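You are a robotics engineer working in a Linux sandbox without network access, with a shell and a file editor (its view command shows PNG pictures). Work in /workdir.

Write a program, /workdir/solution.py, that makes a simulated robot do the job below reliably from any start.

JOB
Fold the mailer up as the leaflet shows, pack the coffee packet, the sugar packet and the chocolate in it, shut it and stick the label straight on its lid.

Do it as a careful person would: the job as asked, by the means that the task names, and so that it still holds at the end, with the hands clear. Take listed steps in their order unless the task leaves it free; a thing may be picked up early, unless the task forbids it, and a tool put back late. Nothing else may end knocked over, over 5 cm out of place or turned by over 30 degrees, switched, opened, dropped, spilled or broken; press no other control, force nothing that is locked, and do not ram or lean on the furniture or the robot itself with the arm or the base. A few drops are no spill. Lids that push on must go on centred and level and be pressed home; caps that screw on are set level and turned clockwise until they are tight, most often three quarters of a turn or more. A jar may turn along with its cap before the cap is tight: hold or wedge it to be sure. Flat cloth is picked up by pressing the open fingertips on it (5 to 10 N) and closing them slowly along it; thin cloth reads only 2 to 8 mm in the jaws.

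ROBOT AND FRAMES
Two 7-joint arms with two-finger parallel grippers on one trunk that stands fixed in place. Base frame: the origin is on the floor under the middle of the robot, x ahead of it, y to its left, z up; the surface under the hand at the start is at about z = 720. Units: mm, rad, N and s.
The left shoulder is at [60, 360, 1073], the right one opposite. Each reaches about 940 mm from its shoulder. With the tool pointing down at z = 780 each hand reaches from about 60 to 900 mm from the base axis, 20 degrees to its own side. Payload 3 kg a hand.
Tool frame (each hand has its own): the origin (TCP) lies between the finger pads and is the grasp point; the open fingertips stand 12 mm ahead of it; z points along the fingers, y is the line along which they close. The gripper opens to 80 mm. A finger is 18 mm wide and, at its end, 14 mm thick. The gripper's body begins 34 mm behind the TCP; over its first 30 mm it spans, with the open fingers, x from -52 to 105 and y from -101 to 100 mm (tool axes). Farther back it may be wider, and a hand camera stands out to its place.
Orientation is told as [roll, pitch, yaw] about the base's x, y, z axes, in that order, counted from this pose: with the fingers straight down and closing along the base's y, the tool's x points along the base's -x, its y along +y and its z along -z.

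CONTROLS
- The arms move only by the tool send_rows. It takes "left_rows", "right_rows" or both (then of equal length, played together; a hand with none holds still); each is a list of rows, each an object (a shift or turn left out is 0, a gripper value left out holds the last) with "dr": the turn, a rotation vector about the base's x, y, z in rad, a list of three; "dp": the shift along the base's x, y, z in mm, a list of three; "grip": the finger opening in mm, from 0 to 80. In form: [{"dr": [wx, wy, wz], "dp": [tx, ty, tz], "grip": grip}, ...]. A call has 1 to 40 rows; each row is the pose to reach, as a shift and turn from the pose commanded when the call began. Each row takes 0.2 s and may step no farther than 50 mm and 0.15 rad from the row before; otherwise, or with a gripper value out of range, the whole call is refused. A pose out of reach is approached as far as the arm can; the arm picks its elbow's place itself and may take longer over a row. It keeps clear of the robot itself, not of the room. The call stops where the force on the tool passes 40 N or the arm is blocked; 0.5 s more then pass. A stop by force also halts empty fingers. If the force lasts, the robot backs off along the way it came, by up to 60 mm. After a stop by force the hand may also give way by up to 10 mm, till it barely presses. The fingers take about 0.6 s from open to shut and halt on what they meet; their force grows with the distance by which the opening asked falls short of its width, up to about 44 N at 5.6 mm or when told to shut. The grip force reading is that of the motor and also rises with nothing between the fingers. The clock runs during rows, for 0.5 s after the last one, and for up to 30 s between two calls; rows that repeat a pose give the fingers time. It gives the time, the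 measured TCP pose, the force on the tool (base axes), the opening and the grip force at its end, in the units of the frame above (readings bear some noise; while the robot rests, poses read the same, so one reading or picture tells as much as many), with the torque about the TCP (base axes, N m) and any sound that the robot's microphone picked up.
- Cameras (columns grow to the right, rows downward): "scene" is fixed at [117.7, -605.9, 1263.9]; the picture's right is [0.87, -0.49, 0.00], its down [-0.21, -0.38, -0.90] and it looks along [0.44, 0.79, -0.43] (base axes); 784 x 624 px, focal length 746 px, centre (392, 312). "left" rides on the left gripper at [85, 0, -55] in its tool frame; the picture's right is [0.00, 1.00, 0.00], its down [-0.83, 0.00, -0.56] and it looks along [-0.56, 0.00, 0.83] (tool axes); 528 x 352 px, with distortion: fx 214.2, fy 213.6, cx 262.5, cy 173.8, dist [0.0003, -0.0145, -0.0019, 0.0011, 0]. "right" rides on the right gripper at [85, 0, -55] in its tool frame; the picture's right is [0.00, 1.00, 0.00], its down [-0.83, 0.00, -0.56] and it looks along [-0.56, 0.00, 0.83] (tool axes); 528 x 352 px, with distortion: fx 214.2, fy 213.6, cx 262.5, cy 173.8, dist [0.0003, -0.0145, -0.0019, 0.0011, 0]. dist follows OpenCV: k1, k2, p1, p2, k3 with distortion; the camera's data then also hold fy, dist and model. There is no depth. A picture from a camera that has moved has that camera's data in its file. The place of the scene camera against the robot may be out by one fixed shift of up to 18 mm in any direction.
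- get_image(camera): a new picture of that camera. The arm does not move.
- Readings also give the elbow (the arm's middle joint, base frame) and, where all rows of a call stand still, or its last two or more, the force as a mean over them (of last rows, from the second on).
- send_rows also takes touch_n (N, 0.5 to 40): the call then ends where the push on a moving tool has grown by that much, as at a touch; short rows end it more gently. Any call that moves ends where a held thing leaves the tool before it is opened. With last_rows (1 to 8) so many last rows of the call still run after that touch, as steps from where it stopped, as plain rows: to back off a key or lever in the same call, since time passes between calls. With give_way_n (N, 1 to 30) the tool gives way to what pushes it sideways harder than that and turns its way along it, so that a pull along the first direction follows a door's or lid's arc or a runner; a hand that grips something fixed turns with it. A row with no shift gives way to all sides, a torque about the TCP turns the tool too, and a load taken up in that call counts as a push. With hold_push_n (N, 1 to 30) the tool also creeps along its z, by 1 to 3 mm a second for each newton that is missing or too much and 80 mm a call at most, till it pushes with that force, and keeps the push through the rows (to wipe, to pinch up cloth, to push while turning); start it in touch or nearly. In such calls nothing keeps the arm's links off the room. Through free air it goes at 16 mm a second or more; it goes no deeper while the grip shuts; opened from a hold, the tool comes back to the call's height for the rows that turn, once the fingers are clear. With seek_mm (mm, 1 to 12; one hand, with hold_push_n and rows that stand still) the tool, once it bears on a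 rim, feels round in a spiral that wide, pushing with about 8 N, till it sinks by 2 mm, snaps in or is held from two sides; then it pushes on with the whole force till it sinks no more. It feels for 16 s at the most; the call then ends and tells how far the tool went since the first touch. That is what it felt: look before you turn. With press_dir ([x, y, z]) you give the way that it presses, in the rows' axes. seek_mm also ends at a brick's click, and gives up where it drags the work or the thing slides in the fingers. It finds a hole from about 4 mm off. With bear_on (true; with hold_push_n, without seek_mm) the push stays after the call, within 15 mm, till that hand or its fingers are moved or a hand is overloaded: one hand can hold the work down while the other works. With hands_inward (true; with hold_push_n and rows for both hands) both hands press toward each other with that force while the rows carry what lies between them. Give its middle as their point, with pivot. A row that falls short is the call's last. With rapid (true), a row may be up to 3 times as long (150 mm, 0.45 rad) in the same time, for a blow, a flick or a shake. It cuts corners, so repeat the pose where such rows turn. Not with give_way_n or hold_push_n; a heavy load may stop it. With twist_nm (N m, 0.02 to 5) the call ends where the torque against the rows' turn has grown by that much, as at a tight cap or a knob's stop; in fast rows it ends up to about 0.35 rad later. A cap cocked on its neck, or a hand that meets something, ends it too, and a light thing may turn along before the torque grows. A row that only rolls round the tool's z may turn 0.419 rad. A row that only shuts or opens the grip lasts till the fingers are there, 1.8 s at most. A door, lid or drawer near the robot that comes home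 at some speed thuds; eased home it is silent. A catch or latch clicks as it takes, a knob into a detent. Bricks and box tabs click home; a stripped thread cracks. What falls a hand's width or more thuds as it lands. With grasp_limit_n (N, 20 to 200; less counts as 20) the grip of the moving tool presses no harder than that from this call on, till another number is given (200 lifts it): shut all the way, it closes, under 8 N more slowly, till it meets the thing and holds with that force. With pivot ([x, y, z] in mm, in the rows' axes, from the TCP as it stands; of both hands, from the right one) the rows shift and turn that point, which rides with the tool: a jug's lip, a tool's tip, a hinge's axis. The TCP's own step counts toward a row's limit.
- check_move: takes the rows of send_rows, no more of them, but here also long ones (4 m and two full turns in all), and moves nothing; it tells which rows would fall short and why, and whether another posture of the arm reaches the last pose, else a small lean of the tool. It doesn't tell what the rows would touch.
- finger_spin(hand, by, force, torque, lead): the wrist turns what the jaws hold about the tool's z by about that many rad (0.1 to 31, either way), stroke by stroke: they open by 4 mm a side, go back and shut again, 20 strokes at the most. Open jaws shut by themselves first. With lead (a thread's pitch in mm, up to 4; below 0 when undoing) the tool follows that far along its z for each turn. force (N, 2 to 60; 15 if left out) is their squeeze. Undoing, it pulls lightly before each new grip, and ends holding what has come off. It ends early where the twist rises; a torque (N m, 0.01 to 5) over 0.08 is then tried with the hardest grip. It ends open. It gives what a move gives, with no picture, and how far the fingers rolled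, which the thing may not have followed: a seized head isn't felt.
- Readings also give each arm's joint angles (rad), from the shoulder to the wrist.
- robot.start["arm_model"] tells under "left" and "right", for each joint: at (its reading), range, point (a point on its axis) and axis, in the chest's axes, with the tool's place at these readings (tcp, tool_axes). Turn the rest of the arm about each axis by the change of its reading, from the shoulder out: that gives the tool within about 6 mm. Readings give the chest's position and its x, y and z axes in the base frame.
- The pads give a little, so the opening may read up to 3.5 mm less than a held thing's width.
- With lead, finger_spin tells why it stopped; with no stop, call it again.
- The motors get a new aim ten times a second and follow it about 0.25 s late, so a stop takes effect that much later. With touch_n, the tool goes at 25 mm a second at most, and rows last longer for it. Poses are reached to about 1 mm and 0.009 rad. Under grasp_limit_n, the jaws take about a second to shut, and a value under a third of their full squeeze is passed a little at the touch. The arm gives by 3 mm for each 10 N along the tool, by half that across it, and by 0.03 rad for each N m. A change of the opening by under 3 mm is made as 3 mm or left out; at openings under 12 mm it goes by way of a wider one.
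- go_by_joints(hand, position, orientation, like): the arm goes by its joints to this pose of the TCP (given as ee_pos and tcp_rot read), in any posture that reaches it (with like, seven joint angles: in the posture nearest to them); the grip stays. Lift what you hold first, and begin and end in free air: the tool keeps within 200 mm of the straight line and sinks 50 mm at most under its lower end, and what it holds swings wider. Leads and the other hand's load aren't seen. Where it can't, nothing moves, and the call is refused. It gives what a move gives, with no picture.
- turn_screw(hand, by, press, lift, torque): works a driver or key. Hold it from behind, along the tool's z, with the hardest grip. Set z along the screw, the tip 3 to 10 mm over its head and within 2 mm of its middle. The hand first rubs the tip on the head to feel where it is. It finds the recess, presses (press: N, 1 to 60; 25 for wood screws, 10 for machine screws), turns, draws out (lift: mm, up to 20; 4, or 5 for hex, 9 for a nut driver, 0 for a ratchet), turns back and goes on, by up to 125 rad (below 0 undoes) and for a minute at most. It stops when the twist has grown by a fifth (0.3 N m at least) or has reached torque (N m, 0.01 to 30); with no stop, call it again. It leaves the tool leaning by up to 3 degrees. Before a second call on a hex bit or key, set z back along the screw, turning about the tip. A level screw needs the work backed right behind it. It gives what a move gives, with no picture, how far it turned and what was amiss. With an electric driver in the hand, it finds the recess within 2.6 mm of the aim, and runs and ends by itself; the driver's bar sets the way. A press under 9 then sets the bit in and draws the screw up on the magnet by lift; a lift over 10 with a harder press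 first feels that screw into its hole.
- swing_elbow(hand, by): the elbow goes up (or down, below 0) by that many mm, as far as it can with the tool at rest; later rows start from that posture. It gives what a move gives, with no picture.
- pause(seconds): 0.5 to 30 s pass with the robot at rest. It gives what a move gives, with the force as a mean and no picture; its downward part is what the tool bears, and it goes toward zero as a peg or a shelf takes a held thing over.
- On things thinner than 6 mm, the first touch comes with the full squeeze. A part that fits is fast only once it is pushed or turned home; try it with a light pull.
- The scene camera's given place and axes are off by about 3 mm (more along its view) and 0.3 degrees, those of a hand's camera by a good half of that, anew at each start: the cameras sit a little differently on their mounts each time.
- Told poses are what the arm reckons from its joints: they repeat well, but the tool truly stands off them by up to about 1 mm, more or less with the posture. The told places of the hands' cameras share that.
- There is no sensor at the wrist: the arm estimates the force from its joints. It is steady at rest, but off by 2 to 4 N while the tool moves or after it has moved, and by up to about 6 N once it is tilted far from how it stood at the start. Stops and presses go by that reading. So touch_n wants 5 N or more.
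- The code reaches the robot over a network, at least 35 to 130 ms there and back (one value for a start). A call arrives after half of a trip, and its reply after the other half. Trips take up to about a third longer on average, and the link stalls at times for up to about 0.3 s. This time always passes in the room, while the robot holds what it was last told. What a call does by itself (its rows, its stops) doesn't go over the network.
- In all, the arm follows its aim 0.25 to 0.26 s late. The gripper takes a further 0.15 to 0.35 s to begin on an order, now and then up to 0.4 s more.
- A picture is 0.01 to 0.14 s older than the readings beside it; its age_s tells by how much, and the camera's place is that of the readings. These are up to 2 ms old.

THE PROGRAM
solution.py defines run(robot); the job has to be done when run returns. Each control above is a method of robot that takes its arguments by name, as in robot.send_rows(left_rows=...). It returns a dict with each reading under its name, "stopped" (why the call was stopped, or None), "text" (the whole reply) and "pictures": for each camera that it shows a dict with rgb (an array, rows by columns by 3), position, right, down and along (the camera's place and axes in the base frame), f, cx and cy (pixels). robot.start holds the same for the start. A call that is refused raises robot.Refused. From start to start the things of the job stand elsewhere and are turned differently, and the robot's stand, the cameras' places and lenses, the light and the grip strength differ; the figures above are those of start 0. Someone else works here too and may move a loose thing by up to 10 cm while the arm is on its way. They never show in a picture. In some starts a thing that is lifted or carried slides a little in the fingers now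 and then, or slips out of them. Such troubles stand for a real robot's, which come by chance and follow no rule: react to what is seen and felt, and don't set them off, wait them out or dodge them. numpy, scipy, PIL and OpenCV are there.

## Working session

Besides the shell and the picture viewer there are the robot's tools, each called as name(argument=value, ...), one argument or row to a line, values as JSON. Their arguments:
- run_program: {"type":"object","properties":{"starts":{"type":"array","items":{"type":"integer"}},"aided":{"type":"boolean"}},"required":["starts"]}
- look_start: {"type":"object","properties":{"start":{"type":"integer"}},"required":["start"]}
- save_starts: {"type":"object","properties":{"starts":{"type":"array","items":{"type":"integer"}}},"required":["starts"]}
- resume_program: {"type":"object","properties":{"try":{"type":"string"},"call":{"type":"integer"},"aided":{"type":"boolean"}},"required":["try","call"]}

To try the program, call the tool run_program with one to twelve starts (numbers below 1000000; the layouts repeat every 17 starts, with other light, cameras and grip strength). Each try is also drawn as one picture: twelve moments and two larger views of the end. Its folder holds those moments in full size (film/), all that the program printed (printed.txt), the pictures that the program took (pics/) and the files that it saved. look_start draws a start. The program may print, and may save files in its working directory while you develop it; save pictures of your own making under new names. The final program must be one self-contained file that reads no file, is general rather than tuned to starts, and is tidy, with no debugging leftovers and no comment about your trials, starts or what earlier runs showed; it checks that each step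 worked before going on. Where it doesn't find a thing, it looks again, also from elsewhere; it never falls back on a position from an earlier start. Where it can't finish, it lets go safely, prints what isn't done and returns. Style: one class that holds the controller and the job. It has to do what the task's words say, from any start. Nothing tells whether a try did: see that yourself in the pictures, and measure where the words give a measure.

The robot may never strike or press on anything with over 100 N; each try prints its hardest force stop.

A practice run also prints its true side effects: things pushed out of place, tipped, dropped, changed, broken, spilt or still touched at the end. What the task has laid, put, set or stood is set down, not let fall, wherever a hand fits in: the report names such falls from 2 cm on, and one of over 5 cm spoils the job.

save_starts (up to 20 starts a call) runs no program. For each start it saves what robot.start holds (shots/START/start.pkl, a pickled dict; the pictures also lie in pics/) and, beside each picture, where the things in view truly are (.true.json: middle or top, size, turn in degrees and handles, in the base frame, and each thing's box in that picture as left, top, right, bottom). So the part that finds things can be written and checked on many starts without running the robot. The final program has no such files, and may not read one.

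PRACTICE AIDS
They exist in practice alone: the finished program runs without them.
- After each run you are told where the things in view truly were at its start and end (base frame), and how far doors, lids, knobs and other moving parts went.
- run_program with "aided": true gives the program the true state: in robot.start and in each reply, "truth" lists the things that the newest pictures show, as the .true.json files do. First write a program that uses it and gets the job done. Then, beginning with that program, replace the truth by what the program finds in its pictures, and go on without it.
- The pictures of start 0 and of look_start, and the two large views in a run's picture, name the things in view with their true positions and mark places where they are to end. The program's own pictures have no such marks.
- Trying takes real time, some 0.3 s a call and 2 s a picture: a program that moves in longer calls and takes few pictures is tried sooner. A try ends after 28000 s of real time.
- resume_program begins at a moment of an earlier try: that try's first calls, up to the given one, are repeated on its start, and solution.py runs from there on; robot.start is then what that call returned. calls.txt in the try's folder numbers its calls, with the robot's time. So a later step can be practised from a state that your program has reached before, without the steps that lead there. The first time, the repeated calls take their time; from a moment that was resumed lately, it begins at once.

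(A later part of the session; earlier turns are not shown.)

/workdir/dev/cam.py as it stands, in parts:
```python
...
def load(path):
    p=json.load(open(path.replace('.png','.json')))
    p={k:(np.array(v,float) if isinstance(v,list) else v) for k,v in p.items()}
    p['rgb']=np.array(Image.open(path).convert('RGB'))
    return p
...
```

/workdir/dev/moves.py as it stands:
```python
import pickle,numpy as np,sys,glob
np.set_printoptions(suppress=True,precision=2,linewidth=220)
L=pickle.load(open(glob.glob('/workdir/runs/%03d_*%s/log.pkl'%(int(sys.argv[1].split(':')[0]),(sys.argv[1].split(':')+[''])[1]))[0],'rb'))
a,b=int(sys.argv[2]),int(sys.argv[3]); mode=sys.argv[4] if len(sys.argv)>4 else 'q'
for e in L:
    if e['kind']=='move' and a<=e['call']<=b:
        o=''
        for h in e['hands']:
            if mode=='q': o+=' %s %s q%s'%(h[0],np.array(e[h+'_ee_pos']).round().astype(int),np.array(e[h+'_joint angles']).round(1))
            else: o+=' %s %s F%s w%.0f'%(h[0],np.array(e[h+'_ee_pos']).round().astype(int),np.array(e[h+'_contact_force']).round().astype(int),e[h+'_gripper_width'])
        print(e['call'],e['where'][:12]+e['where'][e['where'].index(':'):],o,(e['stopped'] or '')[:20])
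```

View /workdir/view/a.png

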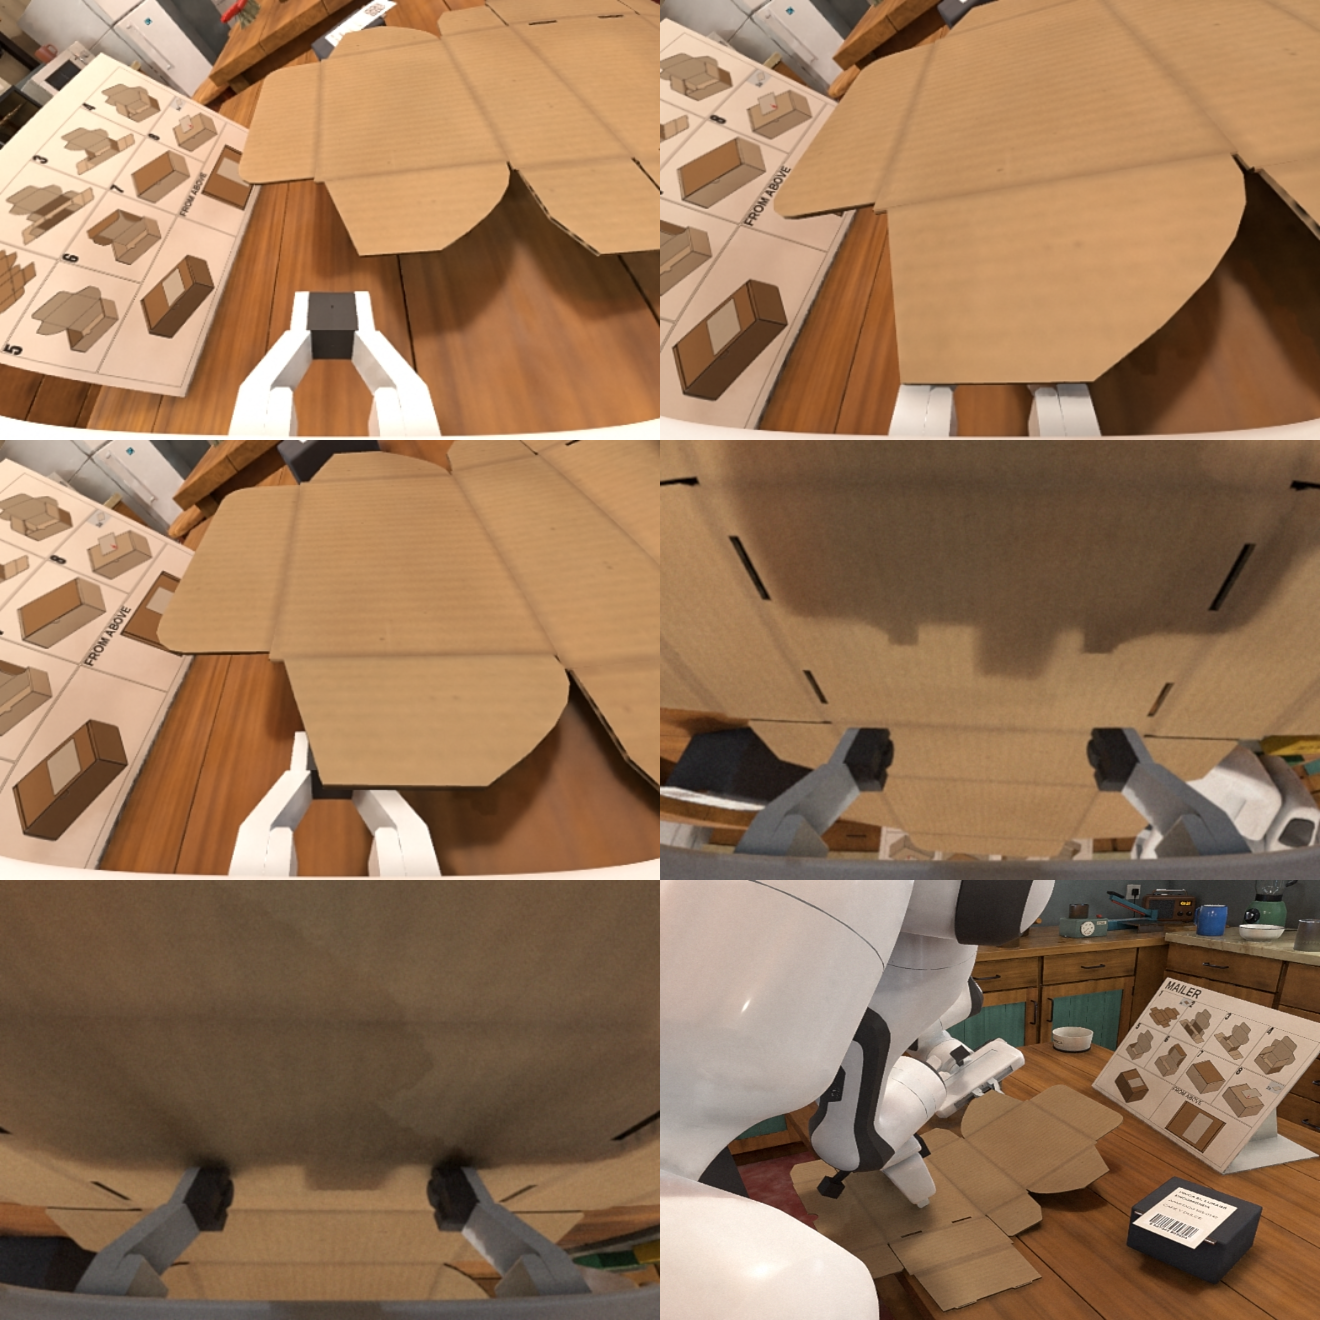

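```bash
cd /workdir/dev; export OMP_NUM_THREADS=1 OPENBLAS_NUM_THREADS=1; ls ../runs/089_start9 ../runs/089_start1; cat ../runs/089_start9/dev.txt; sed -n 40,62p ../runs/089_start9/calls.txt | cut -c1-220; python moves.py 89:t1 80 97 f;  python moves.py 89:t1 80 97 q; cat ../runs/089_start4/dev.txt; python moves.py 89:t4 55 110 q
```

```text
../runs/089_start1:
calls.txt
dev.txt
film
film.png
log.pkl
marks.pkl
pics
printed.txt
solution.py

../runs/089_start9:
calls.txt
dev.txt
film
film.png
log.pkl
marks.pkl
pics
printed.txt
solution.py
#0 c0
 find coffee packet [644.5 465.1 748. ] e[-0.5  0.1  0.  -0.6]
 find sugar packet [644.7 376.7 746. ] e[-0.3 -0.3  0.  -0. ]
 find chocolate [649.3 286.5 737. ] e[ 5.3 -2.5 -7.5 -0. ]
 find label [ 592.3 -372.3  795. ] e[ 1.3 -0.3  0.   0. ]
 survey c13 [430 -22 -80] e[0.8 1.4 0.3] q0.95 
 survey c16 [429 -22 -80] e[-0.2  1.4  0. ] q0.95 
 edge 289.5 end -586.2543456050626 mount [ 0.5 -1.   1.4 -0.  -0.   0.1] [ 0.8 -1.1  1.8  0.1  0.1  0.2]
#1 c16
 drag_to_edge c42 [385 -61 -89] e[0.1 0.9 0. ] q0.95 
  TROUBLE c57 stopped in row 6 (right hand): the force on the tool passed its limit at 40 N (the readings are from after the [('raise_back_wall', 1055), ('get_under_wing', 1044)]
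 back_wall_stan c68 [369 -63 -87] e[-0.   1.3 -0. ] q0.95 back=7
  CHECK c68 back_wall_stands ()
 drag_to_edge c97 [380 -60 -90] e[-0.1  1.2 -0. ] q0.95 
FAIL #1 80.1 is not a number from 0 to 80 [('attempt', 1507), ('attempt', 836), ('loud_step', 1496), ('raise_back_wall', 1055), ('get_under_wing', 1047), ('g', 1453), ('call', 68), ('_answer', 54)]
40 57.3 s get_image
41 57.4 s get_image
42 57.9 s get_image
43 62.7 s send_rows
44 66.2 s send_rows
45 68.8 s send_rows
46 70.0 s send_rows
47 71.5 s send_rows
48 74.3 s send_rows
49 75.3 s send_rows
50 77.3 s send_rows
51 78.9 s go_by_joints
52 80.3 s go_by_joints
53 83.8 s send_rows
54 86.0 s send_rows
55 87.0 s send_rows
56 87.8 s send_rows
57 89.4 s send_rows
58 91.0 s send_rows
59 95.0 s send_rows
60 99.4 s send_rows
61 101.4 s send_rows
62 106.0 s send_rows
81 drag_to_edge:959  l [458 104 810] F[0 2 2] w0 
85 drag_to_edge:959  l [458 104 745] F[0 2 1] w0 
86 drag_to_edge:959  l [458 104 735] F[-2  1  0] w0 stopped in row 7 (le
87 drag_to_edge:959  r [ 444 -216  809] F[-1  0 -1] w0 
91 drag_to_edge:959  r [ 443 -215  746] F[1 0 0] w0 
92 drag_to_edge:959  r [ 443 -216  736] F[1 1 0] w0 stopped in row 8 (ri
93 drag_to_edge:961  l [458 104 735] F[-4  3  8] w0 
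94 drag_to_edge:961  r [ 443 -216  735] F[0 0 8] w0 
95 drag_to_edge:965  l [459 104 736] F[-1  3 -1] w0 r [ 446 -215  736] F[ 2  2 -1] w10 stopped in row 2 (ri
96 back_off:827:827  l [459 104 736] F[-1  3  0] w25 
97 back_off:829:829  l [ 458  104 1020] F[ 0  1 -1] w25 
81 drag_to_edge:959  l [458 104 810] q[ 1.3  0.4 -0.6  2.4  0.6  0.4 -1.5] 
85 drag_to_edge:959  l [458 104 745] q[-0.1  0.6  0.5  2.4 -0.9  0.4 -0.4] 
86 drag_to_edge:959  l [458 104 735] q[-0.1  0.6  0.5  2.3 -0.9  0.4 -0.4] stopped in row 7 (le
87 drag_to_edge:959  r [ 444 -216  809] q[ 0.9  0.2 -0.5  2.7  0.4  0.3 -1.5] 
91 drag_to_edge:959  r [ 443 -215  746] q[-0.4  0.5  0.6  2.5 -1.1  0.3 -0.3] 
92 drag_to_edge:959  r [ 443 -216  736] q[-0.4  0.6  0.5  2.5 -1.2  0.3 -0.3] stopped in row 8 (ri
93 drag_to_edge:961  l [458 104 735] q[-0.1  0.6  0.5  2.3 -0.9  0.4 -0.4] 
94 drag_to_edge:961  r [ 443 -216  735] q[-0.4  0.6  0.5  2.5 -1.2  0.3 -0.3] 
95 drag_to_edge:965  l [459 104 736] q[-0.1  0.6  0.5  2.3 -0.9  0.4 -0.4] r [ 446 -215  736] q[-0.4  0.6  0.5  2.5 -1.1  0.3 -0.3] stopped in row 2 (ri
96 back_off:827:827  l [459 104 736] q[-0.1  0.6  0.5  2.3 -0.9  0.4 -0.4] 
97 back_off:829:829  l [ 458  104 1020] q[-0.5 -0.3  1.   2.4  0.3  0.9 -1.3] 
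#0 c0
 find coffee packet [442.2 301.  748. ] e[1.2 1.  0.  0.1]
 find sugar packet [530.5 287.  746. ] e[2.5 1.  0.  0.1]
 find chocolate [622.5 270.6 737. ] e[ 7.5 -1.4 -7.5 -0.5]
 find label [ 495.4 -449.1  795. ] e[ 0.4 -4.1  0.  -0. ]
 survey c13 [375 -87 -97] e[ 1.8 -0.5  0. ] q0.95 
 survey c16 [373 -87 -97] e[-0.5 -0.3 -0.1] q0.95 
 edge 239.5 end -639.0587770103896 mount [ 0.1 -1.4  0.4  0.  -0.2  0.1] [ 2.2 -1.7  0.5  0.   0.2 -0.1]
#1 c16
 drag_to_edge c43 [334 -51 -91] e[-0.5 -0.1 -0.1] q0.95 
 get_under_wing c66 [317 -58 -91] e[-1.2 -0.5 -0.2] q0.88 back=46
   LEANT c73 right forear  17 N raise_back_wall:1061
 raise_back_wal c80 [304 -60 -88] e[-1.   7.5 -0.1] q0.51 back=118(85) LW=9(70) LBE=-2(14)
  TROUBLE c81 stopped in row 14 (left hand): the force on the tool passed its limit at 40 N (the readings are from after the [('raise_back_wall', 1068)]
 back_wall_stan c98 [304 -60 -88] e[-0.2  3.4  2. ] q0.00 back=118(43) lid=-2(1) LW=9(42) LBE=-2(1) RBE=-3(-0)
FAIL #1 the mailer is not to be seen [('attempt', 1507), ('attempt', 843), ('loud_check', 1502), ('back_wall_stands', 1082), ('look', 1475), ('look', 870)]
55 get_under_wi:1043  r [320 -52 739] q[-1.5 -0.6  2.5  2.7 -0.1 -0.2  1.3] stopped in row 8 (ri
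56 get_under_wi:1043  r [321 -52 738] q[-1.5 -0.6  2.5  2.7 -0.1 -0.2  1.3] 
57 get_under_wi:1043  r [321 -52 738] q[-1.5 -0.6  2.5  2.7 -0.1 -0.2  1.3] 
58 get_under_wi:1044  l [385  61 868] q[ 2.3 -1.  -2.1  2.4  0.6  0.9 -1.1] 
60 get_under_wi:1045  l [385  61 868] q[ 2.3 -1.  -2.1  2.4  0.6  0.9 -1.1] r [321 -51 738] q[-1.5 -0.6  2.5  2.7 -0.1 -0.2  1.3] 
61 get_under_wi:1046  l [513  81 848] q[ 2.3 -1.1 -2.1  2.3  1.2  0.7 -0.6] 
62 get_under_wi:1047  r [321 -51 738] q[-1.5 -0.6  2.5  2.7 -0.1 -0.2  1.3] 
63 get_under_wi:1047  r [320 -52 797] q[-1.3 -0.4  2.3  2.8 -0.1 -0.1  1.2] 
64 get_under_wi:1047  r [ 420 -267 1011] q[ 0.5 -0.5 -0.4  2.8  0.2  0.8 -1.5] 
67 raise_back_w:1060  r [ 321 -295  810] q[-1.  -0.7  1.7  3.   1.5  0.7 -2.3] 
70 raise_back_w:1060  r [ 322 -295  746] q[-1.9 -0.5  2.5  2.8  1.8  0.3 -2.6] 
71 raise_back_w:1060  r [ 321 -295  735] q[-1.8 -0.5  2.5  2.8  1.8  0.3 -2.6] stopped in row 8 (ri
72 raise_back_w:1060  r [ 321 -295  735] q[-1.8 -0.5  2.5  2.8  1.8  0.3 -2.6] 
73 raise_back_w:1061  l [300  58 819] q[ 2.2 -1.1 -1.9  2.8  0.6  0.1 -1.7] 
74 raise_back_w:1062  r [ 321 -296  735] q[-1.8 -0.5  2.5  2.8  1.8  0.3 -2.6] 
75 raise_back_w:1062  r [ 322 -296  795] q[-1.6 -0.2  2.2  3.   1.2  0.2 -2.1] 
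76 raise_back_w:1062  r [ 420 -272 1011] q[-0.7 -0.7  0.8  2.7  0.8  1.1 -2. ] 
81 raise_back_w:1068  r [ 389 -190  865] q[ 1.3  0.  -0.8  2.6  0.2  0.8 -2.9] stopped in row 14 (l
82 back_off:827:827  l [300  57 817] q[ 2.2 -1.1 -1.9  2.8  0.6  0.1 -1.7] 
83 back_off:829:829  l [ 317   97 1019] q[ 1.5 -0.9 -1.1  2.9  0.5  0.7 -1.2] 
84 back_off:830:830  l [ 420  154 1010] q[ 1.1 -0.5 -0.7  2.7 -0.1  0.7 -1.1] 
85 back_off:827:827  r [ 390 -190  865] q[ 1.3  0.  -0.8  2.6  0.2  0.8 -2.9] 
86 back_off:829:829  r [ 405 -192 1020] q[ 1.2 -0.4 -0.8  2.5 -0.1  1.2 -2.6] 
87 back_off:830:830  r [ 420 -276 1010] q[ 0.7 -0.6 -0.6  2.8  0.   0.8 -1.4] 
90 look:859:859  l [ 390  154 1050] q[ 1.1 -0.6 -0.6  2.7 -0.1  0.8 -1. ] 
91 look:859:859  r [ 390 -275 1050] q[ 0.6 -0.8 -0.5  2.8 -0.   1.  -1.3] 
94 look:859:859  l [ 468  155 1029] q[ 1.2 -0.4 -0.8  2.5  0.   0.8 -1.2] 
95 look:859:859  r [ 469 -276 1030] q[ 0.8 -0.4 -0.7  2.6  0.1  0.9 -1.4] 
102 back_off:830:830  l [ 421  154 1010] q[ 1.1 -0.5 -0.7  2.7 -0.1  0.7 -1.1] 
103 back_off:830:830  r [ 421 -275 1009] q[ 0.7 -0.6 -0.6  2.8 -0.   0.8 -1.4] 
```

```bash
cd /workdir/dev; export OMP_NUM_THREADS=1 OPENBLAS_NUM_THREADS=1; python - <<'E'
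import pickle
for s,cs in ((9,(55,56,57)),(1,(94,95))):
    L=pickle.load(open('/workdir/runs/089_start%d/log.pkl'%s,'rb'))
    for e in L:
        if e['kind']=='move' and e['call'] in cs: print(s,e['call'],e['where'],e['text'][:1500],'\n')
E
grep -rn "bear_on" /workdir/dev/*.py /workdir/runs/*/solution.py | head -5; grep -c . /dev/null; grep -l "passed its limit" /workdir/runs/0[6-9]*/dev.txt
```

```text
9 55 get_under_wing:1043 time: 87.0
left_ee_pos: [601.0, 80.3, 794.4]
left_tcp_rot: [-1.024, 0.963, 0.647]
left_contact_force: [0.3, 2.8, -1.6]
left_wrist_torque: [0.22, 0.0, -0.2]
left_gripper_width: 0.0
left_gripper_force: 31.2
left_joint angles: [2.508, -1.089, -2.196, 2.04, 1.316, 0.478, -0.155]
left_elbow: [342.8, 485.0, 1177.1]
right_ee_pos: [370.9, -61.2, 737.4]
right_tcp_rot: [0.0, -0.333, 0.009]
right_contact_force: [1.4, -0.4, 11.1]
right_wrist_torque: [-0.14, -0.08, -0.02]
right_gripper_width: 79.9
right_gripper_force: 0.0
right_joint angles: [1.497, 0.656, -0.7, 2.611, -0.583, -0.248, 1.525]
right_elbow: [130.8, -121.9, 1285.0]
right joints allow a turn about the tool's z of: [2.443, -6.109]
chest position: [-0.1, 0.1, 1073.2]
chest axes: [[1.0, 0.0, 0.0], [0.0, 1.0, 0.0], [0.0, 0.0, 1.0]] 

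9 56 get_under_wing:1043 time: 87.8
left_ee_pos: [601.1, 80.4, 794.5]
left_tcp_rot: [-1.024, 0.963, 0.647]
left_contact_force: [0.3, 2.7, -1.5]
left_wrist_torque: [0.21, 0.0, -0.18]
left_gripper_width: 0.0
left_gripper_force: 31.1
left_joint angles: [2.508, -1.089, -2.196, 2.04, 1.316, 0.478, -0.155]
left_elbow: [342.8, 485.0, 1177.1]
right_ee_pos: [370.9, -61.2, 737.3]
right_tcp_rot: [0.0, -0.335, 0.009]
right_contact_force: [1.4, -1.3, 16.8]
right_wrist_torque: [-0.16, -0.05, 0.03]
right_gripper_width: 79.9
right_gripper_force: 0.0
right_joint angles: [1.497, 0.656, -0.7, 2.611, -0.581, -0.25, 1.524]
right_elbow: [130.8, -121.9, 1285.0]
right joints allow a turn about the tool's z of: [2.443, -6.109]
chest position: [-0.2, 0.1, 1073.2]
chest axes: [[1.0, 0.0, 0.0001], [0.0, 1.0, 0.0], [-0.0001, 0.0, 1.0]] 

9 57 get_under_wing:1044 time: 89.4
left_ee_pos: [580.9, 78.2, 826.9]
left_tcp_rot: [-1.382, 0.761, 0.281]
left_contact_force: [2.0, 1.0, -1.5]
left_wrist_torque: [0.11, 0.17, -0.12]
left_gripper_width: 0.0
left_gripper_force: 30.9
left_joint angles: [2.384, -1.136, -2.122, 2.114, 1.271, 0.581, -0.452]
left_elbow: [330.0, 519.0, 1167.1]
right_ee_pos: [370.7, -60.8, 738.5]
right_tcp_rot: [0.0, -0.332, 0.011]
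right_contact_force: [-2.1, 0.6, 5.7]
right_wrist_torque: [0.01, 0.02, -0.05]
right_gripper_width: 79.6
right_gripper_force: 0.1
right_joint angles: [1.494, 0.649, -0.698, 2.613, -0.585, -0.244, 1.522]
right_elbow: [130.9, -123.0, 1286.9]
left joints allow a turn about the tool's z of: [4.014, -2.443]
right joints allow a turn about the tool's z of: [2.443, -6.109]
chest position: [-0.4, 0.4, 1073.2]
chest axes: [[1.0, 0.0001, 0.0002], [-0.0001, 1.0, -0.0002], [-0.0002, 0.0002, 1.0]]
stops so far: 1, the hardest at 40 N
stopped in row 6 (right hand): the force on the tool passed its limit at 40 N (the readings are from after the stop); the commanded pose is now the measured one 

1 94 drag_to_edge:961 time: 158.4
left_ee_pos: [458.1, 103.6, 735.3]
left_tcp_rot: [0.002, 0.002, -1.618]
left_contact_force: [-3.5, 3.1, 6.9]
left_wrist_torque: [-0.11, -0.03, 0.11]
left_gripper_width: 0.0
left_gripper_force: 27.8
left_joint angles: [-0.07, 0.637, 0.499, 2.342, -0.935, 0.365, -0.372]
left_elbow: [308.1, 338.1, 1283.8]
right_ee_pos: [443.2, -216.1, 735.2]
right_tcp_rot: [-0.003, -0.003, 1.522]
right_contact_force: [-0.4, 0.2, 8.4]
right_wrist_torque: [-0.05, 0.23, 0.02]
right_gripper_width: 0.0
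right_gripper_force: 28.4
right_joint angles: [-0.374, 0.574, 0.513, 2.506, -1.166, 0.291, -0.304]
right_elbow: [291.2, -407.0, 1299.1]
left joints allow a turn about the tool's z of: [3.491, -3.84]
right joints allow a turn about the tool's z of: [4.014, -3.316]
chest position: [-0.2, -0.1, 1072.9]
chest axes: [[1.0, 0.0, 0.0003], [0.0, 1.0, 0.0], [-0.0003, 0.0, 1.0]] 

1 95 drag_to_edge:965 time: 159.4
left_ee_pos: [458.6, 103.9, 735.5]
left_tcp_rot: [0.002, 0.0, -1.613]
left_contact_force: [-0.8, 3.1, -0.7]
left_wrist_torque: [-0.22, 0.0, 0.08]
left_gripper_width: 0.0
left_gripper_force: 27.2
left_joint angles: [-0.07, 0.637, 0.499, 2.342, -0.934, 0.363, -0.37]
left_elbow: [308.1, 338.1, 1283.8]
right_ee_pos: [445.6, -214.7, 735.5]
right_tcp_rot: [0.002, 0.002, 1.525]
right_contact_force: [1.6, 1.7, -1.2]
right_wrist_torque: [-0.28, 0.12, -0.03]
right_gripper_width: 10.0
right_gripper_force: 0.0
right_joint angles: [-0.379, 0.578, 0.525, 2.501, -1.143, 0.307, -0.326]
right_elbow: [291.2, -407.0, 1299.1]
left joints allow a turn about the tool's z of: [3.491, -3.84]
right joints allow a turn about the tool's z of: [4.014, -3.316]
chest position: [0.1, 0.0, 1072.9]
chest axes: [[1.0, 0.0, 0.0], [0.0, 1.0, 0.0], [0.0, 0.0, 1.0]]
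stops so far: 1, the hardest at 40 N
stopped in row 2 (right hand): the force on the tool passed its limit at 40 N (the readings are from after the stop); the commanded pose is now the measured one 

/workdir/dev/e024.py:22:    d.send({'right':[(*d.cmd['right'],None)]*5},hold_push_n=20,bear_on=True,press_dir=[0,0,-1]); d.rep('right'); d.truth(('left',))
/workdir/runs/005_start7/solution.py:86:    d.send({'left':[(*d.cmd['left'],None)]*5},hold_push_n=15,bear_on=True,press_dir=[0,0,-1]); d.rep('left')
/workdir/runs/006_start7/solution.py:86:    d.send({'left':[(*d.cmd['left'],None)]*5},hold_push_n=15,bear_on=True,press_dir=[0,0,-1]); d.rep('left')
/workdir/runs/007_start7/solution.py:83:    d.send({'left':[(*d.cmd['left'],None)]*5},hold_push_n=20,bear_on=True,press_dir=[0,0,-1]); d.rep('left')
/workdir/runs/008_start7/solution.py:83:    d.send({'left':[(*d.cmd['left'],None)]*5},hold_push_n=20,bear_on=True,press_dir=[0,0,-1]); d.rep('left')
0
/workdir/runs/086_start7/dev.txt
/workdir/runs/087_start7/dev.txt
/workdir/runs/089_start1/dev.txt
/workdir/runs/089_start12/dev.txt
/workdir/runs/089_start3/dev.txt
/workdir/runs/089_start4/dev.txt
/workdir/runs/089_start9/dev.txt
```

```bash
cd /workdir/dev; export OMP_NUM_THREADS=1 OPENBLAS_NUM_THREADS=1; sed -n '/#4/,$p' ../runs/089_start3/dev.txt | cut -c1-260; sed -n '/#4/,$p' ../runs/089_start12/dev.txt | cut -c1-260;  sed -n '/#1 /,$p' ../runs/089_start10/dev.txt | cut -c1-200
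```

```text
#4 c235
 prepare c242 [466  93 -90] e[-1.6  1.8 -0. ] q0.76 back=71
 flap_is_up c254 [465  95 -89] e[-1.9  1.7 -0.1] q0.72 ROW=50 back=68 RFE=84(87)
 back_wall_is_s c261 [465  96 -89] e[-1.6  2.7  0. ] q0.80 back=84
   HANDGAP 8 roll_side_wall:1188
  TROUBLE c267 stopped in row 3 (right hand): the held thing left the tool; the commanded pose is now the measured one [('roll_side_wall', 1193)]
 side_wall_is_l c274 [465  96 -89] e[-2.6  1.4 -0.3] q0.60 ROW=51
  CHECK c274 side_wall_is_locked ('right',)
   HANDGAP 10 roll_side_wall:1188
  TROUBLE c279 stopped in row 27 (right hand): the force on the tool passed its limit at 49 N (the readings are from after th [('roll_side_wall', 1188)]
   HANDGAP 10 back_off:827
   HANDGAP 11 back_off:829
 side_wall_is_l c286 [464  96 -89] e[-3.6  1.3 -0.3] q0.58 ROW=46
  CHECK c286 side_wall_is_locked ('right',)
   HANDGAP 9 roll_side_wall:1188
  TROUBLE c291 stopped in row 27 (right hand): the force on the tool passed its limit at 47 N (the readings are from after th [('roll_side_wall', 1188)]
   HANDGAP 11 back_off:827
   HANDGAP 11 back_off:829
 side_wall_is_l c298 [464  97 -89] e[-3.7  1.6 -0.2] q0.59 ROW=45
  CHECK c298 side_wall_is_locked ('right',)
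FAIL #4 stopped in row 27 (right hand): the force on the tool passed its limit at 47 N (the readings are from after the stop); the commanded pose is now the m [('fold_side_walls', 1220), ('attempt', 1507), ('attempt', 846)]
#4 c220
 prepare c227 [450 162 -95] e[-1.1  1.  -0.1] q0.64 back=72 RFE=90(88)
 flap_is_up c240 [451 165 -94] e[-1.   1.3 -0.2] q0.70 ROW=49 back=69
 back_wall_is_s c246 [451 165 -94] e[-1.   1.5 -0.1] q0.75 back=86
   HANDGAP 9 roll_side_wall:1188
  TROUBLE c253 stopped in row 3 (right hand): the held thing left the tool; the commanded pose is now the measured one [('roll_side_wall', 1193)]
 side_wall_is_l c259 [449 165 -94] e[-2.4  1.9 -0.1] q0.53 ROW=51
  CHECK c259 side_wall_is_locked ('right',)
   HANDGAP 9 roll_side_wall:1188
  TROUBLE c265 stopped in row 17 (right hand): the force on the tool passed its limit at 43 N (the readings are from after th [('roll_side_wall', 1188)]
 side_wall_is_l c270 [450 164 -94] e[-2.4  0.3 -0.1] q0.44 ROW=98
 prepare c289 [471  52 -89] e[0.6 1.2 0.2] q0.70 back=81
 flap_is_up c302 [473  50 -90] e[ 0.4 -0.1  0.4] q0.68 LOW=49(47) back=71
 back_wall_is_s c309 [472  51 -90] e[ 0.2 -0.3  0.2] q0.72 back=88 lid=-1(1)
   HANDGAP 10 roll_side_wall:1188
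   heard: click, click roll_side_wall:1203
 side_wall_is_l c329 [470  51 -90] e[-1.  -0.  -0.1] q0.63 LOW=90
#5 c329
 leave_open_box c345 [468  -5 -93] e[0.4 1.2 0. ] q0.69 
#6 c345
 find coffee packet [499.1 543.3 748. ] e[-0.9 -0.7  0.   0.9]
 find coffee packet [499. 545. 748.] e[-1.   1.   0.   0.6]
 pack c359 [470  -3 -93] e[ 2.5  3.1 -0. ] q0.59 back=94(91) lid=-2(1)
#7 c366
 find sugar packet [585.9 525.5 746. ] e[-0.1 -0.5  0.   0.5]
 find sugar packet [585.3 526.8 746. ] e[-0.7  0.8  0.   0.5]
 pack c378 [470  -2 -93] e[ 3.   3.1 -0.1] q0.59 back=94(91) lid=-3(1)
#8 c385
 find chocolate [677.2 510.4 737. ] e[ 5.2  1.4 -7.5  0.2]
 find chocolate [671.4 508.5 745. ] e[-0.6 -0.5  0.5  0.3]
 pack c397 [470  -3 -94] e[ 2.7  2.3 -0.2] q0.67 back=94(91) lid=-2(1)
#9 c404
 shut c410 [468  -4 -93] e[ 0.8  0.7 -0. ] q0.73 
  TROUBLE c416 the jaws missed the side wall [('fold_wing', 1266), ('steady', 1018)]
 wing_is_in c424 [471  -2 -93] e[-1.   0.9 -0.2] q0.72 LW=-53
  CHECK c424 wing_is_in ('left',)
  TROUBLE c430 the jaws missed the side wall [('fold_wing', 1266), ('steady', 1018)]
 wing_is_in c438 [471   0 -92] e[-1.2  1.8 -0.1] q0.76 LW=-54
  CHECK c438 wing_is_in ('left',)
  TROUBLE c444 the jaws missed the side wall [('fold_wing', 1266), ('steady', 1018)]
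 wing_is_in c452 [474   3 -93] e[-0.8  1.7 -0.1] q0.78 LW=-54
  CHECK c452 wing_is_in ('left',)
FAIL #9 the jaws missed the side wall [('shut', 1326), ('attempt', 1507), ('attempt', 846)]
#1 c17
 drag_to_edge c43 [436  32 -91] e[-0.3  0.3  0. ] q0.94 
 get_under_wing c72 [421  27 -91] e[-0.5 -0.3  0. ] q0.87 back=48 LW=13(8)
 raise_back_wal c90 [417  27 -88] e[-0.  -0.9  0.1] q0.83 back=136
 raise_back_wal c98 [406  25 -84] e[-0.1 -0.7  0. ] q0.82 back=131
 back_wall_stan c118 [396  22 -80] e[-0.4  0.5  0. ] q0.89 back=84
#2 c118
 blank_is_tippe c124 [403  24 -80] e[ 0.1  0.8 -0. ] q0.91 base=69 back=69
 front_wall_sta c137 [472   9 -90] e[-0.9 -0.5 -0.2] q0.76 back=65
#3 c137
 prepare c144 [472   7 -91] e[-1.  -1.1 -0.1] q0.76 back=65
 wing_is_back c161 [474   6 -91] e[ 0.3 -1.7  0. ] q0.73 back=83 LW=-50
   HANDGAP 12 fold_ears:1141
   HANDGAP 12 fold_ears:1143
 ears_are_folde c187 [473   8 -90] e[0.2 0.8 0.1] q0.79 back=73 LBE=88 LFE=84
 prepare c203 [462  81 -90] e[-0.3  0.7  0.1] q0.72 back=71
 wing_is_back c217 [461  79 -89] e[-2.  -1.5  0.4] q0.66 back=83 RW=-51
 ears_are_folde c237 [463  80 -90] e[-0.4 -0.7 -0. ] q0.63 back=72 RBE=90 RFE=84
#4 c237
 prepare c244 [463  79 -89] e[-0.5 -0.3 -0.1] q0.63 back=72
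 flap_is_up c256 [465  80 -89] e[-0.5 -0.  -0.3] q0.64 ROW=49(46) back=68 RFE=83(86)
 back_wall_is_s c263 [464  80 -89] e[-0.7  0.3  0.3] q0.69 back=84
   HANDGAP 11 roll_side_wall:1188
   heard: click, click roll_side_wall:1203
 side_wall_is_l c284 [464  79 -89] e[-1.4 -0.2  0.1] q0.64 ROW=90
 prepare c300 [466  82 -88] e[2.  2.7 0.7] q0.78 back=90 LW=-56(-50)
 flap_is_up c315 [470  83 -88] e[2.5 1.2 0.7] q0.74 LOW=50(47) back=90 LFE=84(87)
   heard: click, click roll_side_wall:1203
 side_wall_is_l c336 [467  90 -87] e[0.9 7.6 0.6] q0.74 LOW=96(89)
#5 c336
 leave_open_box c348 [469   1 -90] e[0.  0.7 0.1] q0.71 
#6 c348
 find coffee packet [569.8 423.4 740. ] e[ 2.8  0.4 -8.   0.6]
 find coffee packet [567.3 423.2 748. ] e[0.3 0.2 0.  0.5]
 pack c361 [468   0 -90] e[-1.2  0.2  0.3] q0.71 
#7 c368
 find sugar packet [652.4 401.5 746. ] e[ 0.4 -1.5  0.   0.6]
 find sugar packet [653.1 404.1 746. ] e[1.1 1.1 0.  0.6]
 pack c379 [469   0 -90] e[-0.9  0.2  0.2] q0.72 
#8 c386
 find chocolate [746.2 381.2 737. ] e[ 8.2 -0.8 -7.5  0.4]
 find chocolate [738.6 378.8 737. ] e[ 0.6 -3.2 -7.5 -0.5]
  TROUBLE c394 the jaws missed the chocolate [('pack', 1242)]
  CHECK c401 is_packed ('chocolate',)
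 find chocolate [694.9 407.3 737. ] e[ 5.9 -0.7 -7.5 -0. ]
 find chocolate [689.4 407.7 745. ] e[ 0.4 -0.3  0.5 -0.3]
 pack c415 [469   0 -90] e[-0.8 -0.2  0.2] q0.76 
#9 c422
 shut c428 [470   0 -90] e[0.4 0.2 0.1] q0.77 
 wing_is_in c445 [469   2 -90] e[0.1 0.4 0.3] q0.78 LW=89(86)
   HANDGAP 7 steady:1017
   HANDGAP 6 steady:1017
   HANDGAP 6 steady:1018
   HANDGAP 6 let_go_of_side_wall:1026
   HANDGAP 6 let_go_of_side_wall:1028
 wing_is_in c464 [469   1 -89] e[-0.5  0.4  0.2] q0.81 RW=89(87)
   HANDGAP 6 fold_tuck:1284
   HANDGAP 7 fold_tuck:1285
   HANDGAP 6 fold_tuck:1286
 tuck_is_bent c479 [469   1 -90] e[ 0.3  0.3 -0.2] q0.87 tuck=65 lid=-1
 lid_is_shut c489 [459   3 -89] e[-1.2  1.5 -0.3] q0.74 lid=92
#10 c489
 find label [ 656.8 -249.2  795. ] e[-1.2 -0.2  0.   0.9]
 find label [ 659.2 -250.7  795. ] e[ 1.2 -1.7  0.   0.8]
 lay_label c501 [458   8 -89] e[-1.4  6.7 -0.5] q0.86 
 label_on_lid c510 [459   3 -89] e[-1.   1.5 -0.2] q0.73 
 label [11.8 -0.1  0. ]
 label_on_lid c513 [459   3 -89] e[-1.   1.4 -0.2] q0.73 
 label [11.7 -0.1 -0.1]
 lid_is_shut c529 [460   3 -88] e[-0.7  1.1 -0.3] q0.74 lid=94(92)
DONE
```

```bash
cd /workdir/dev; export OMP_NUM_THREADS=1 OPENBLAS_NUM_THREADS=1; sed -n '1186,1194p' ../runs/089_start3/solution.py | cut -c1-150; python moves.py 89:t3 262 272 f; python moves.py 89:t12 247 256 f;  python moves.py 89:t12 310 328 f; python moves.py 89:t10 264 283 f; python moves.py 89:t10 316 335 f; python - <<'E'
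import pickle
for s in (3,12):
    L=pickle.load(open('/workdir/runs/089_start%d/log.pkl'%s,'rb'))
    for e in L:
        if e['kind']=='look' and e['name'].startswith('side_wall'): print(s,e['call'],{k:round(v) for k,v in e['seen'].items() if 'right' in k or k=='back'})
E
cat data.py
```

```text
        self.approach(hand, shifted(under_flap(first), 70, 0, 150), shifted(under_flap(first), 60, 0, 20), under_flap(first))
        self.move(hand, *sweep(under_flap, first, 88, 6))
        self.move(hand, from_side(118, 115, 50, 0, 0), *sweep(over_side_wall, 0, 60, 5),
                  *sweep(lambda pitch: astride_side_wall(110.5, 62, pitch, 54), 52, 90, 5.5),
                  *sweep(lambda z: astride_side_wall(110.5, z, 90, np.interp(z, (36, 62), (42, 54))), 62, 36, 4))
        self.loaded.add(hand)
        for _ in range(3):
            self.move(hand, *[astride_side_wall(110, 36, pitch, 28) for pitch in (92, 94, 96)], grasp_limit_n=200)
            self.move(hand, *[astride_side_wall(109.5, 36, 96, 18, 0)] * 5)
262 roll_side_wa:1186  r [ 442 -208  949] F[2 1 3] w0 
263 roll_side_wa:1186  r [ 441 -197  818] F[3 1 3] w0 
264 roll_side_wa:1186  r [ 441 -138  797] F[2 0 4] w0 
265 roll_side_wa:1187  r [438 -37 844] F[3 0 3] w0 
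266 roll_side_wa:1188  r [443   5 770] F[ 2 -7  8] w43 
267 roll_side_wa:1193  r [443  -3 765] F[1 0 2] w26 stopped in row 3 (ri
268 back_off:827:827  r [443  -1 765] F[0 2 1] w51 
269 back_off:829:829  r [ 443    2 1020] F[1 0 0] w50 
270 back_off:830:830  r [ 456 -119 1010] F[2 0 2] w80 
247 roll_side_wa:1186  r [ 400 -137  946] F[-2 -1  3] w0 
249 roll_side_wa:1186  r [ 401 -128  815] F[-1 -1  2] w0 
250 roll_side_wa:1186  r [405 -67 796] F[-2 -2  3] w0 
251 roll_side_wa:1187  r [411  35 844] F[-1 -2  2] w0 
252 roll_side_wa:1188  r [421  76 772] F[-1 -8 10] w41 
253 roll_side_wa:1193  r [420  69 766] F[ 0 -3  2] w26 stopped in row 3 (ri
254 back_off:827:827  r [420  69 766] F[-1  0  2] w51 
255 back_off:829:829  r [ 420   74 1020] F[0 0 0] w51 
256 back_off:830:830  r [ 441  -50 1010] F[0 0 3] w80 
310 roll_side_wa:1186  l [441 354 947] F[2 1 2] w0 
311 roll_side_wa:1186  l [442 345 817] F[1 2 0] w0 
312 roll_side_wa:1186  l [442 283 797] F[2 1 2] w0 
313 roll_side_wa:1187  l [442 183 845] F[2 3 1] w0 
314 roll_side_wa:1188  l [447 140 769] F[2 0 4] w41 
315 roll_side_wa:1193  l [447 147 766] F[0 2 3] w29 
316 roll_side_wa:1194  l [447 150 767] F[2 2 3] w22 
317 roll_side_wa:1196  l [447 152 767] F[ 1  5 -1] w17 
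318 roll_side_wa:1196  l [447 155 768] F[3 2 3] w13 
319 roll_side_wa:1196  l [447 156 768] F[ 1 -1  0] w12 
320 roll_side_wa:1203  l [447 156 767] F[-1  2 -1] w9 
321 roll_side_wa:1207  l [447 156 767] F[-2  2  3] w9 
322 roll_side_wa:1208  l [447 156 767] F[ 0 -1 -1] w50 
323 roll_side_wa:1208  l [447 155 831] F[0 0 0] w50 
324 roll_side_wa:1208  l [ 463  266 1011] F[ 2  1 -2] w80 
264 roll_side_wa:1186  r [ 442 -225  947] F[3 2 0] w0 
265 roll_side_wa:1186  r [ 442 -215  817] F[2 0 0] w0 
266 roll_side_wa:1186  r [ 440 -155  796] F[1 0 0] w0 
267 roll_side_wa:1187  r [437 -53 844] F[ 2 -2 -1] w0 
268 roll_side_wa:1188  r [442 -10 769] F[ 0 -1  5] w42 
269 roll_side_wa:1193  r [442 -17 766] F[ 1 -6  2] w29 
270 roll_side_wa:1194  r [442 -22 767] F[ 0 -4  2] w19 
271 roll_side_wa:1196  r [443 -26 768] F[ 1 -7  2] w9 
272 roll_side_wa:1203  r [443 -26 768] F[ 2 -1  0] w9 
273 roll_side_wa:1203  r [443 -26 768] F[ 0 -2  8] w9 
274 roll_side_wa:1203  r [443 -26 768] F[-1 -4 16] w9 
275 roll_side_wa:1203  r [443 -26 767] F[ 1 -5 20] w9 
276 roll_side_wa:1203  r [443 -26 766] F[ 0 -6 24] w10 
277 roll_side_wa:1207  r [442 -26 766] F[3 0 0] w9 
278 roll_side_wa:1208  r [442 -26 766] F[1 0 1] w49 
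279 roll_side_wa:1208  r [442 -26 831] F[ 0 -2 -1] w49 
280 roll_side_wa:1208  r [ 454 -134 1010] F[ 1  1 -1] w80 
316 roll_side_wa:1186  l [428 384 949] F[ 2 -2  0] w0 
317 roll_side_wa:1186  l [428 375 818] F[ 1 -3 -1] w0 
318 roll_side_wa:1186  l [432 314 798] F[ 1 -2 -1] w0 
319 roll_side_wa:1187  l [434 214 844] F[ 0 -1 -2] w0 
320 roll_side_wa:1188  l [442 171 769] F[0 0 3] w43 
321 roll_side_wa:1193  l [442 179 767] F[-1  3  4] w27 
322 roll_side_wa:1194  l [442 184 769] F[-1  7  4] w15 
323 roll_side_wa:1196  l [442 186 768] F[-1  1  2] w9 
324 roll_side_wa:1203  l [442 186 768] F[ 1 -1  2] w9 
325 roll_side_wa:1203  l [442 186 768] F[-1  0 12] w9 
326 roll_side_wa:1203  l [441 187 767] F[-2  0 17] w10 
327 roll_side_wa:1203  l [441 186 767] F[-3  1 21] w10 
328 roll_side_wa:1207  l [441 187 767] F[1 0 1] w10 
329 roll_side_wa:1208  l [441 187 766] F[-1  1  0] w50 
330 roll_side_wa:1208  l [441 187 832] F[ 2  1 -1] w50 
331 roll_side_wa:1208  l [ 460  299 1010] F[0 1 0] w80 
3 274 {'back': 81, 'right back ear': 88}
3 286 {'back': 82, 'right back ear': 88}
3 298 {'back': 81, 'right back ear': 88}
12 259 {'back': 84, 'right front ear': 88, 'right wing': -56}
12 270 {'back': 83, 'right front ear': 88}
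12 329 {'back': 91, 'right front ear': 87, 'right back ear': 87, 'right wing': -56, 'right outer wall': 37, 'right wall top': 54, 'right inner wall': 30}
"""dataset of looks with fitted truth"""
import sys,pickle,glob,os
exec(open('/workdir/solution.py').read())
def picture(p):
    q={k:(np.array(v,float) if isinstance(v,list) else v) for k,v in p.items() if k!='png'}
    q['rgb']=cv2.imdecode(np.frombuffer(p['png'],np.uint8),1); return q
def looks(lo=75,hi=999,kind='look'):
    out=[]
    for d in sorted(glob.glob('/workdir/runs/*')):
        n=int(os.path.basename(d)[:3])
        if lo<=n<=hi and os.path.exists(d+'/log.pkl'):
            if not os.path.exists(d+'/looks.pkl'):
                L=[e for e in pickle.load(open(d+'/log.pkl','rb')) if e['kind']!='move']; sh={}
                for k,e in enumerate(L):
                    e['id']='%s:%d'%(os.path.basename(d).replace('_start','s'),k)
                    if e['kind']=='look' and 'T' in e and n<83:
                        p,s_,_,_=fit_truth(e['T'],e['place'],e['true_shape']); e['true_place']=p; e['seen']=s_; e['true_shape']={**e['true_shape'],**s_}
                pickle.dump(L,open(d+'/looks.pkl','wb'))
            out+=[e for e in pickle.load(open(d+'/looks.pkl','rb')) if e['kind']==kind]
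    return out
def tile(ims,cols,name='a',scale=1):
    from PIL import Image
    ims=[cv2.resize(i,None,fx=scale,fy=scale,interpolation=cv2.INTER_AREA if scale<1 else cv2.INTER_CUBIC) for i in ims]; ims+=[ims[0]*0]*(-len(ims)%cols)
    Image.fromarray(np.vstack([np.hstack(ims[k:k+cols]) for k in range(0,len(ims),cols)])).save('/workdir/view/%s.png'%name)
```

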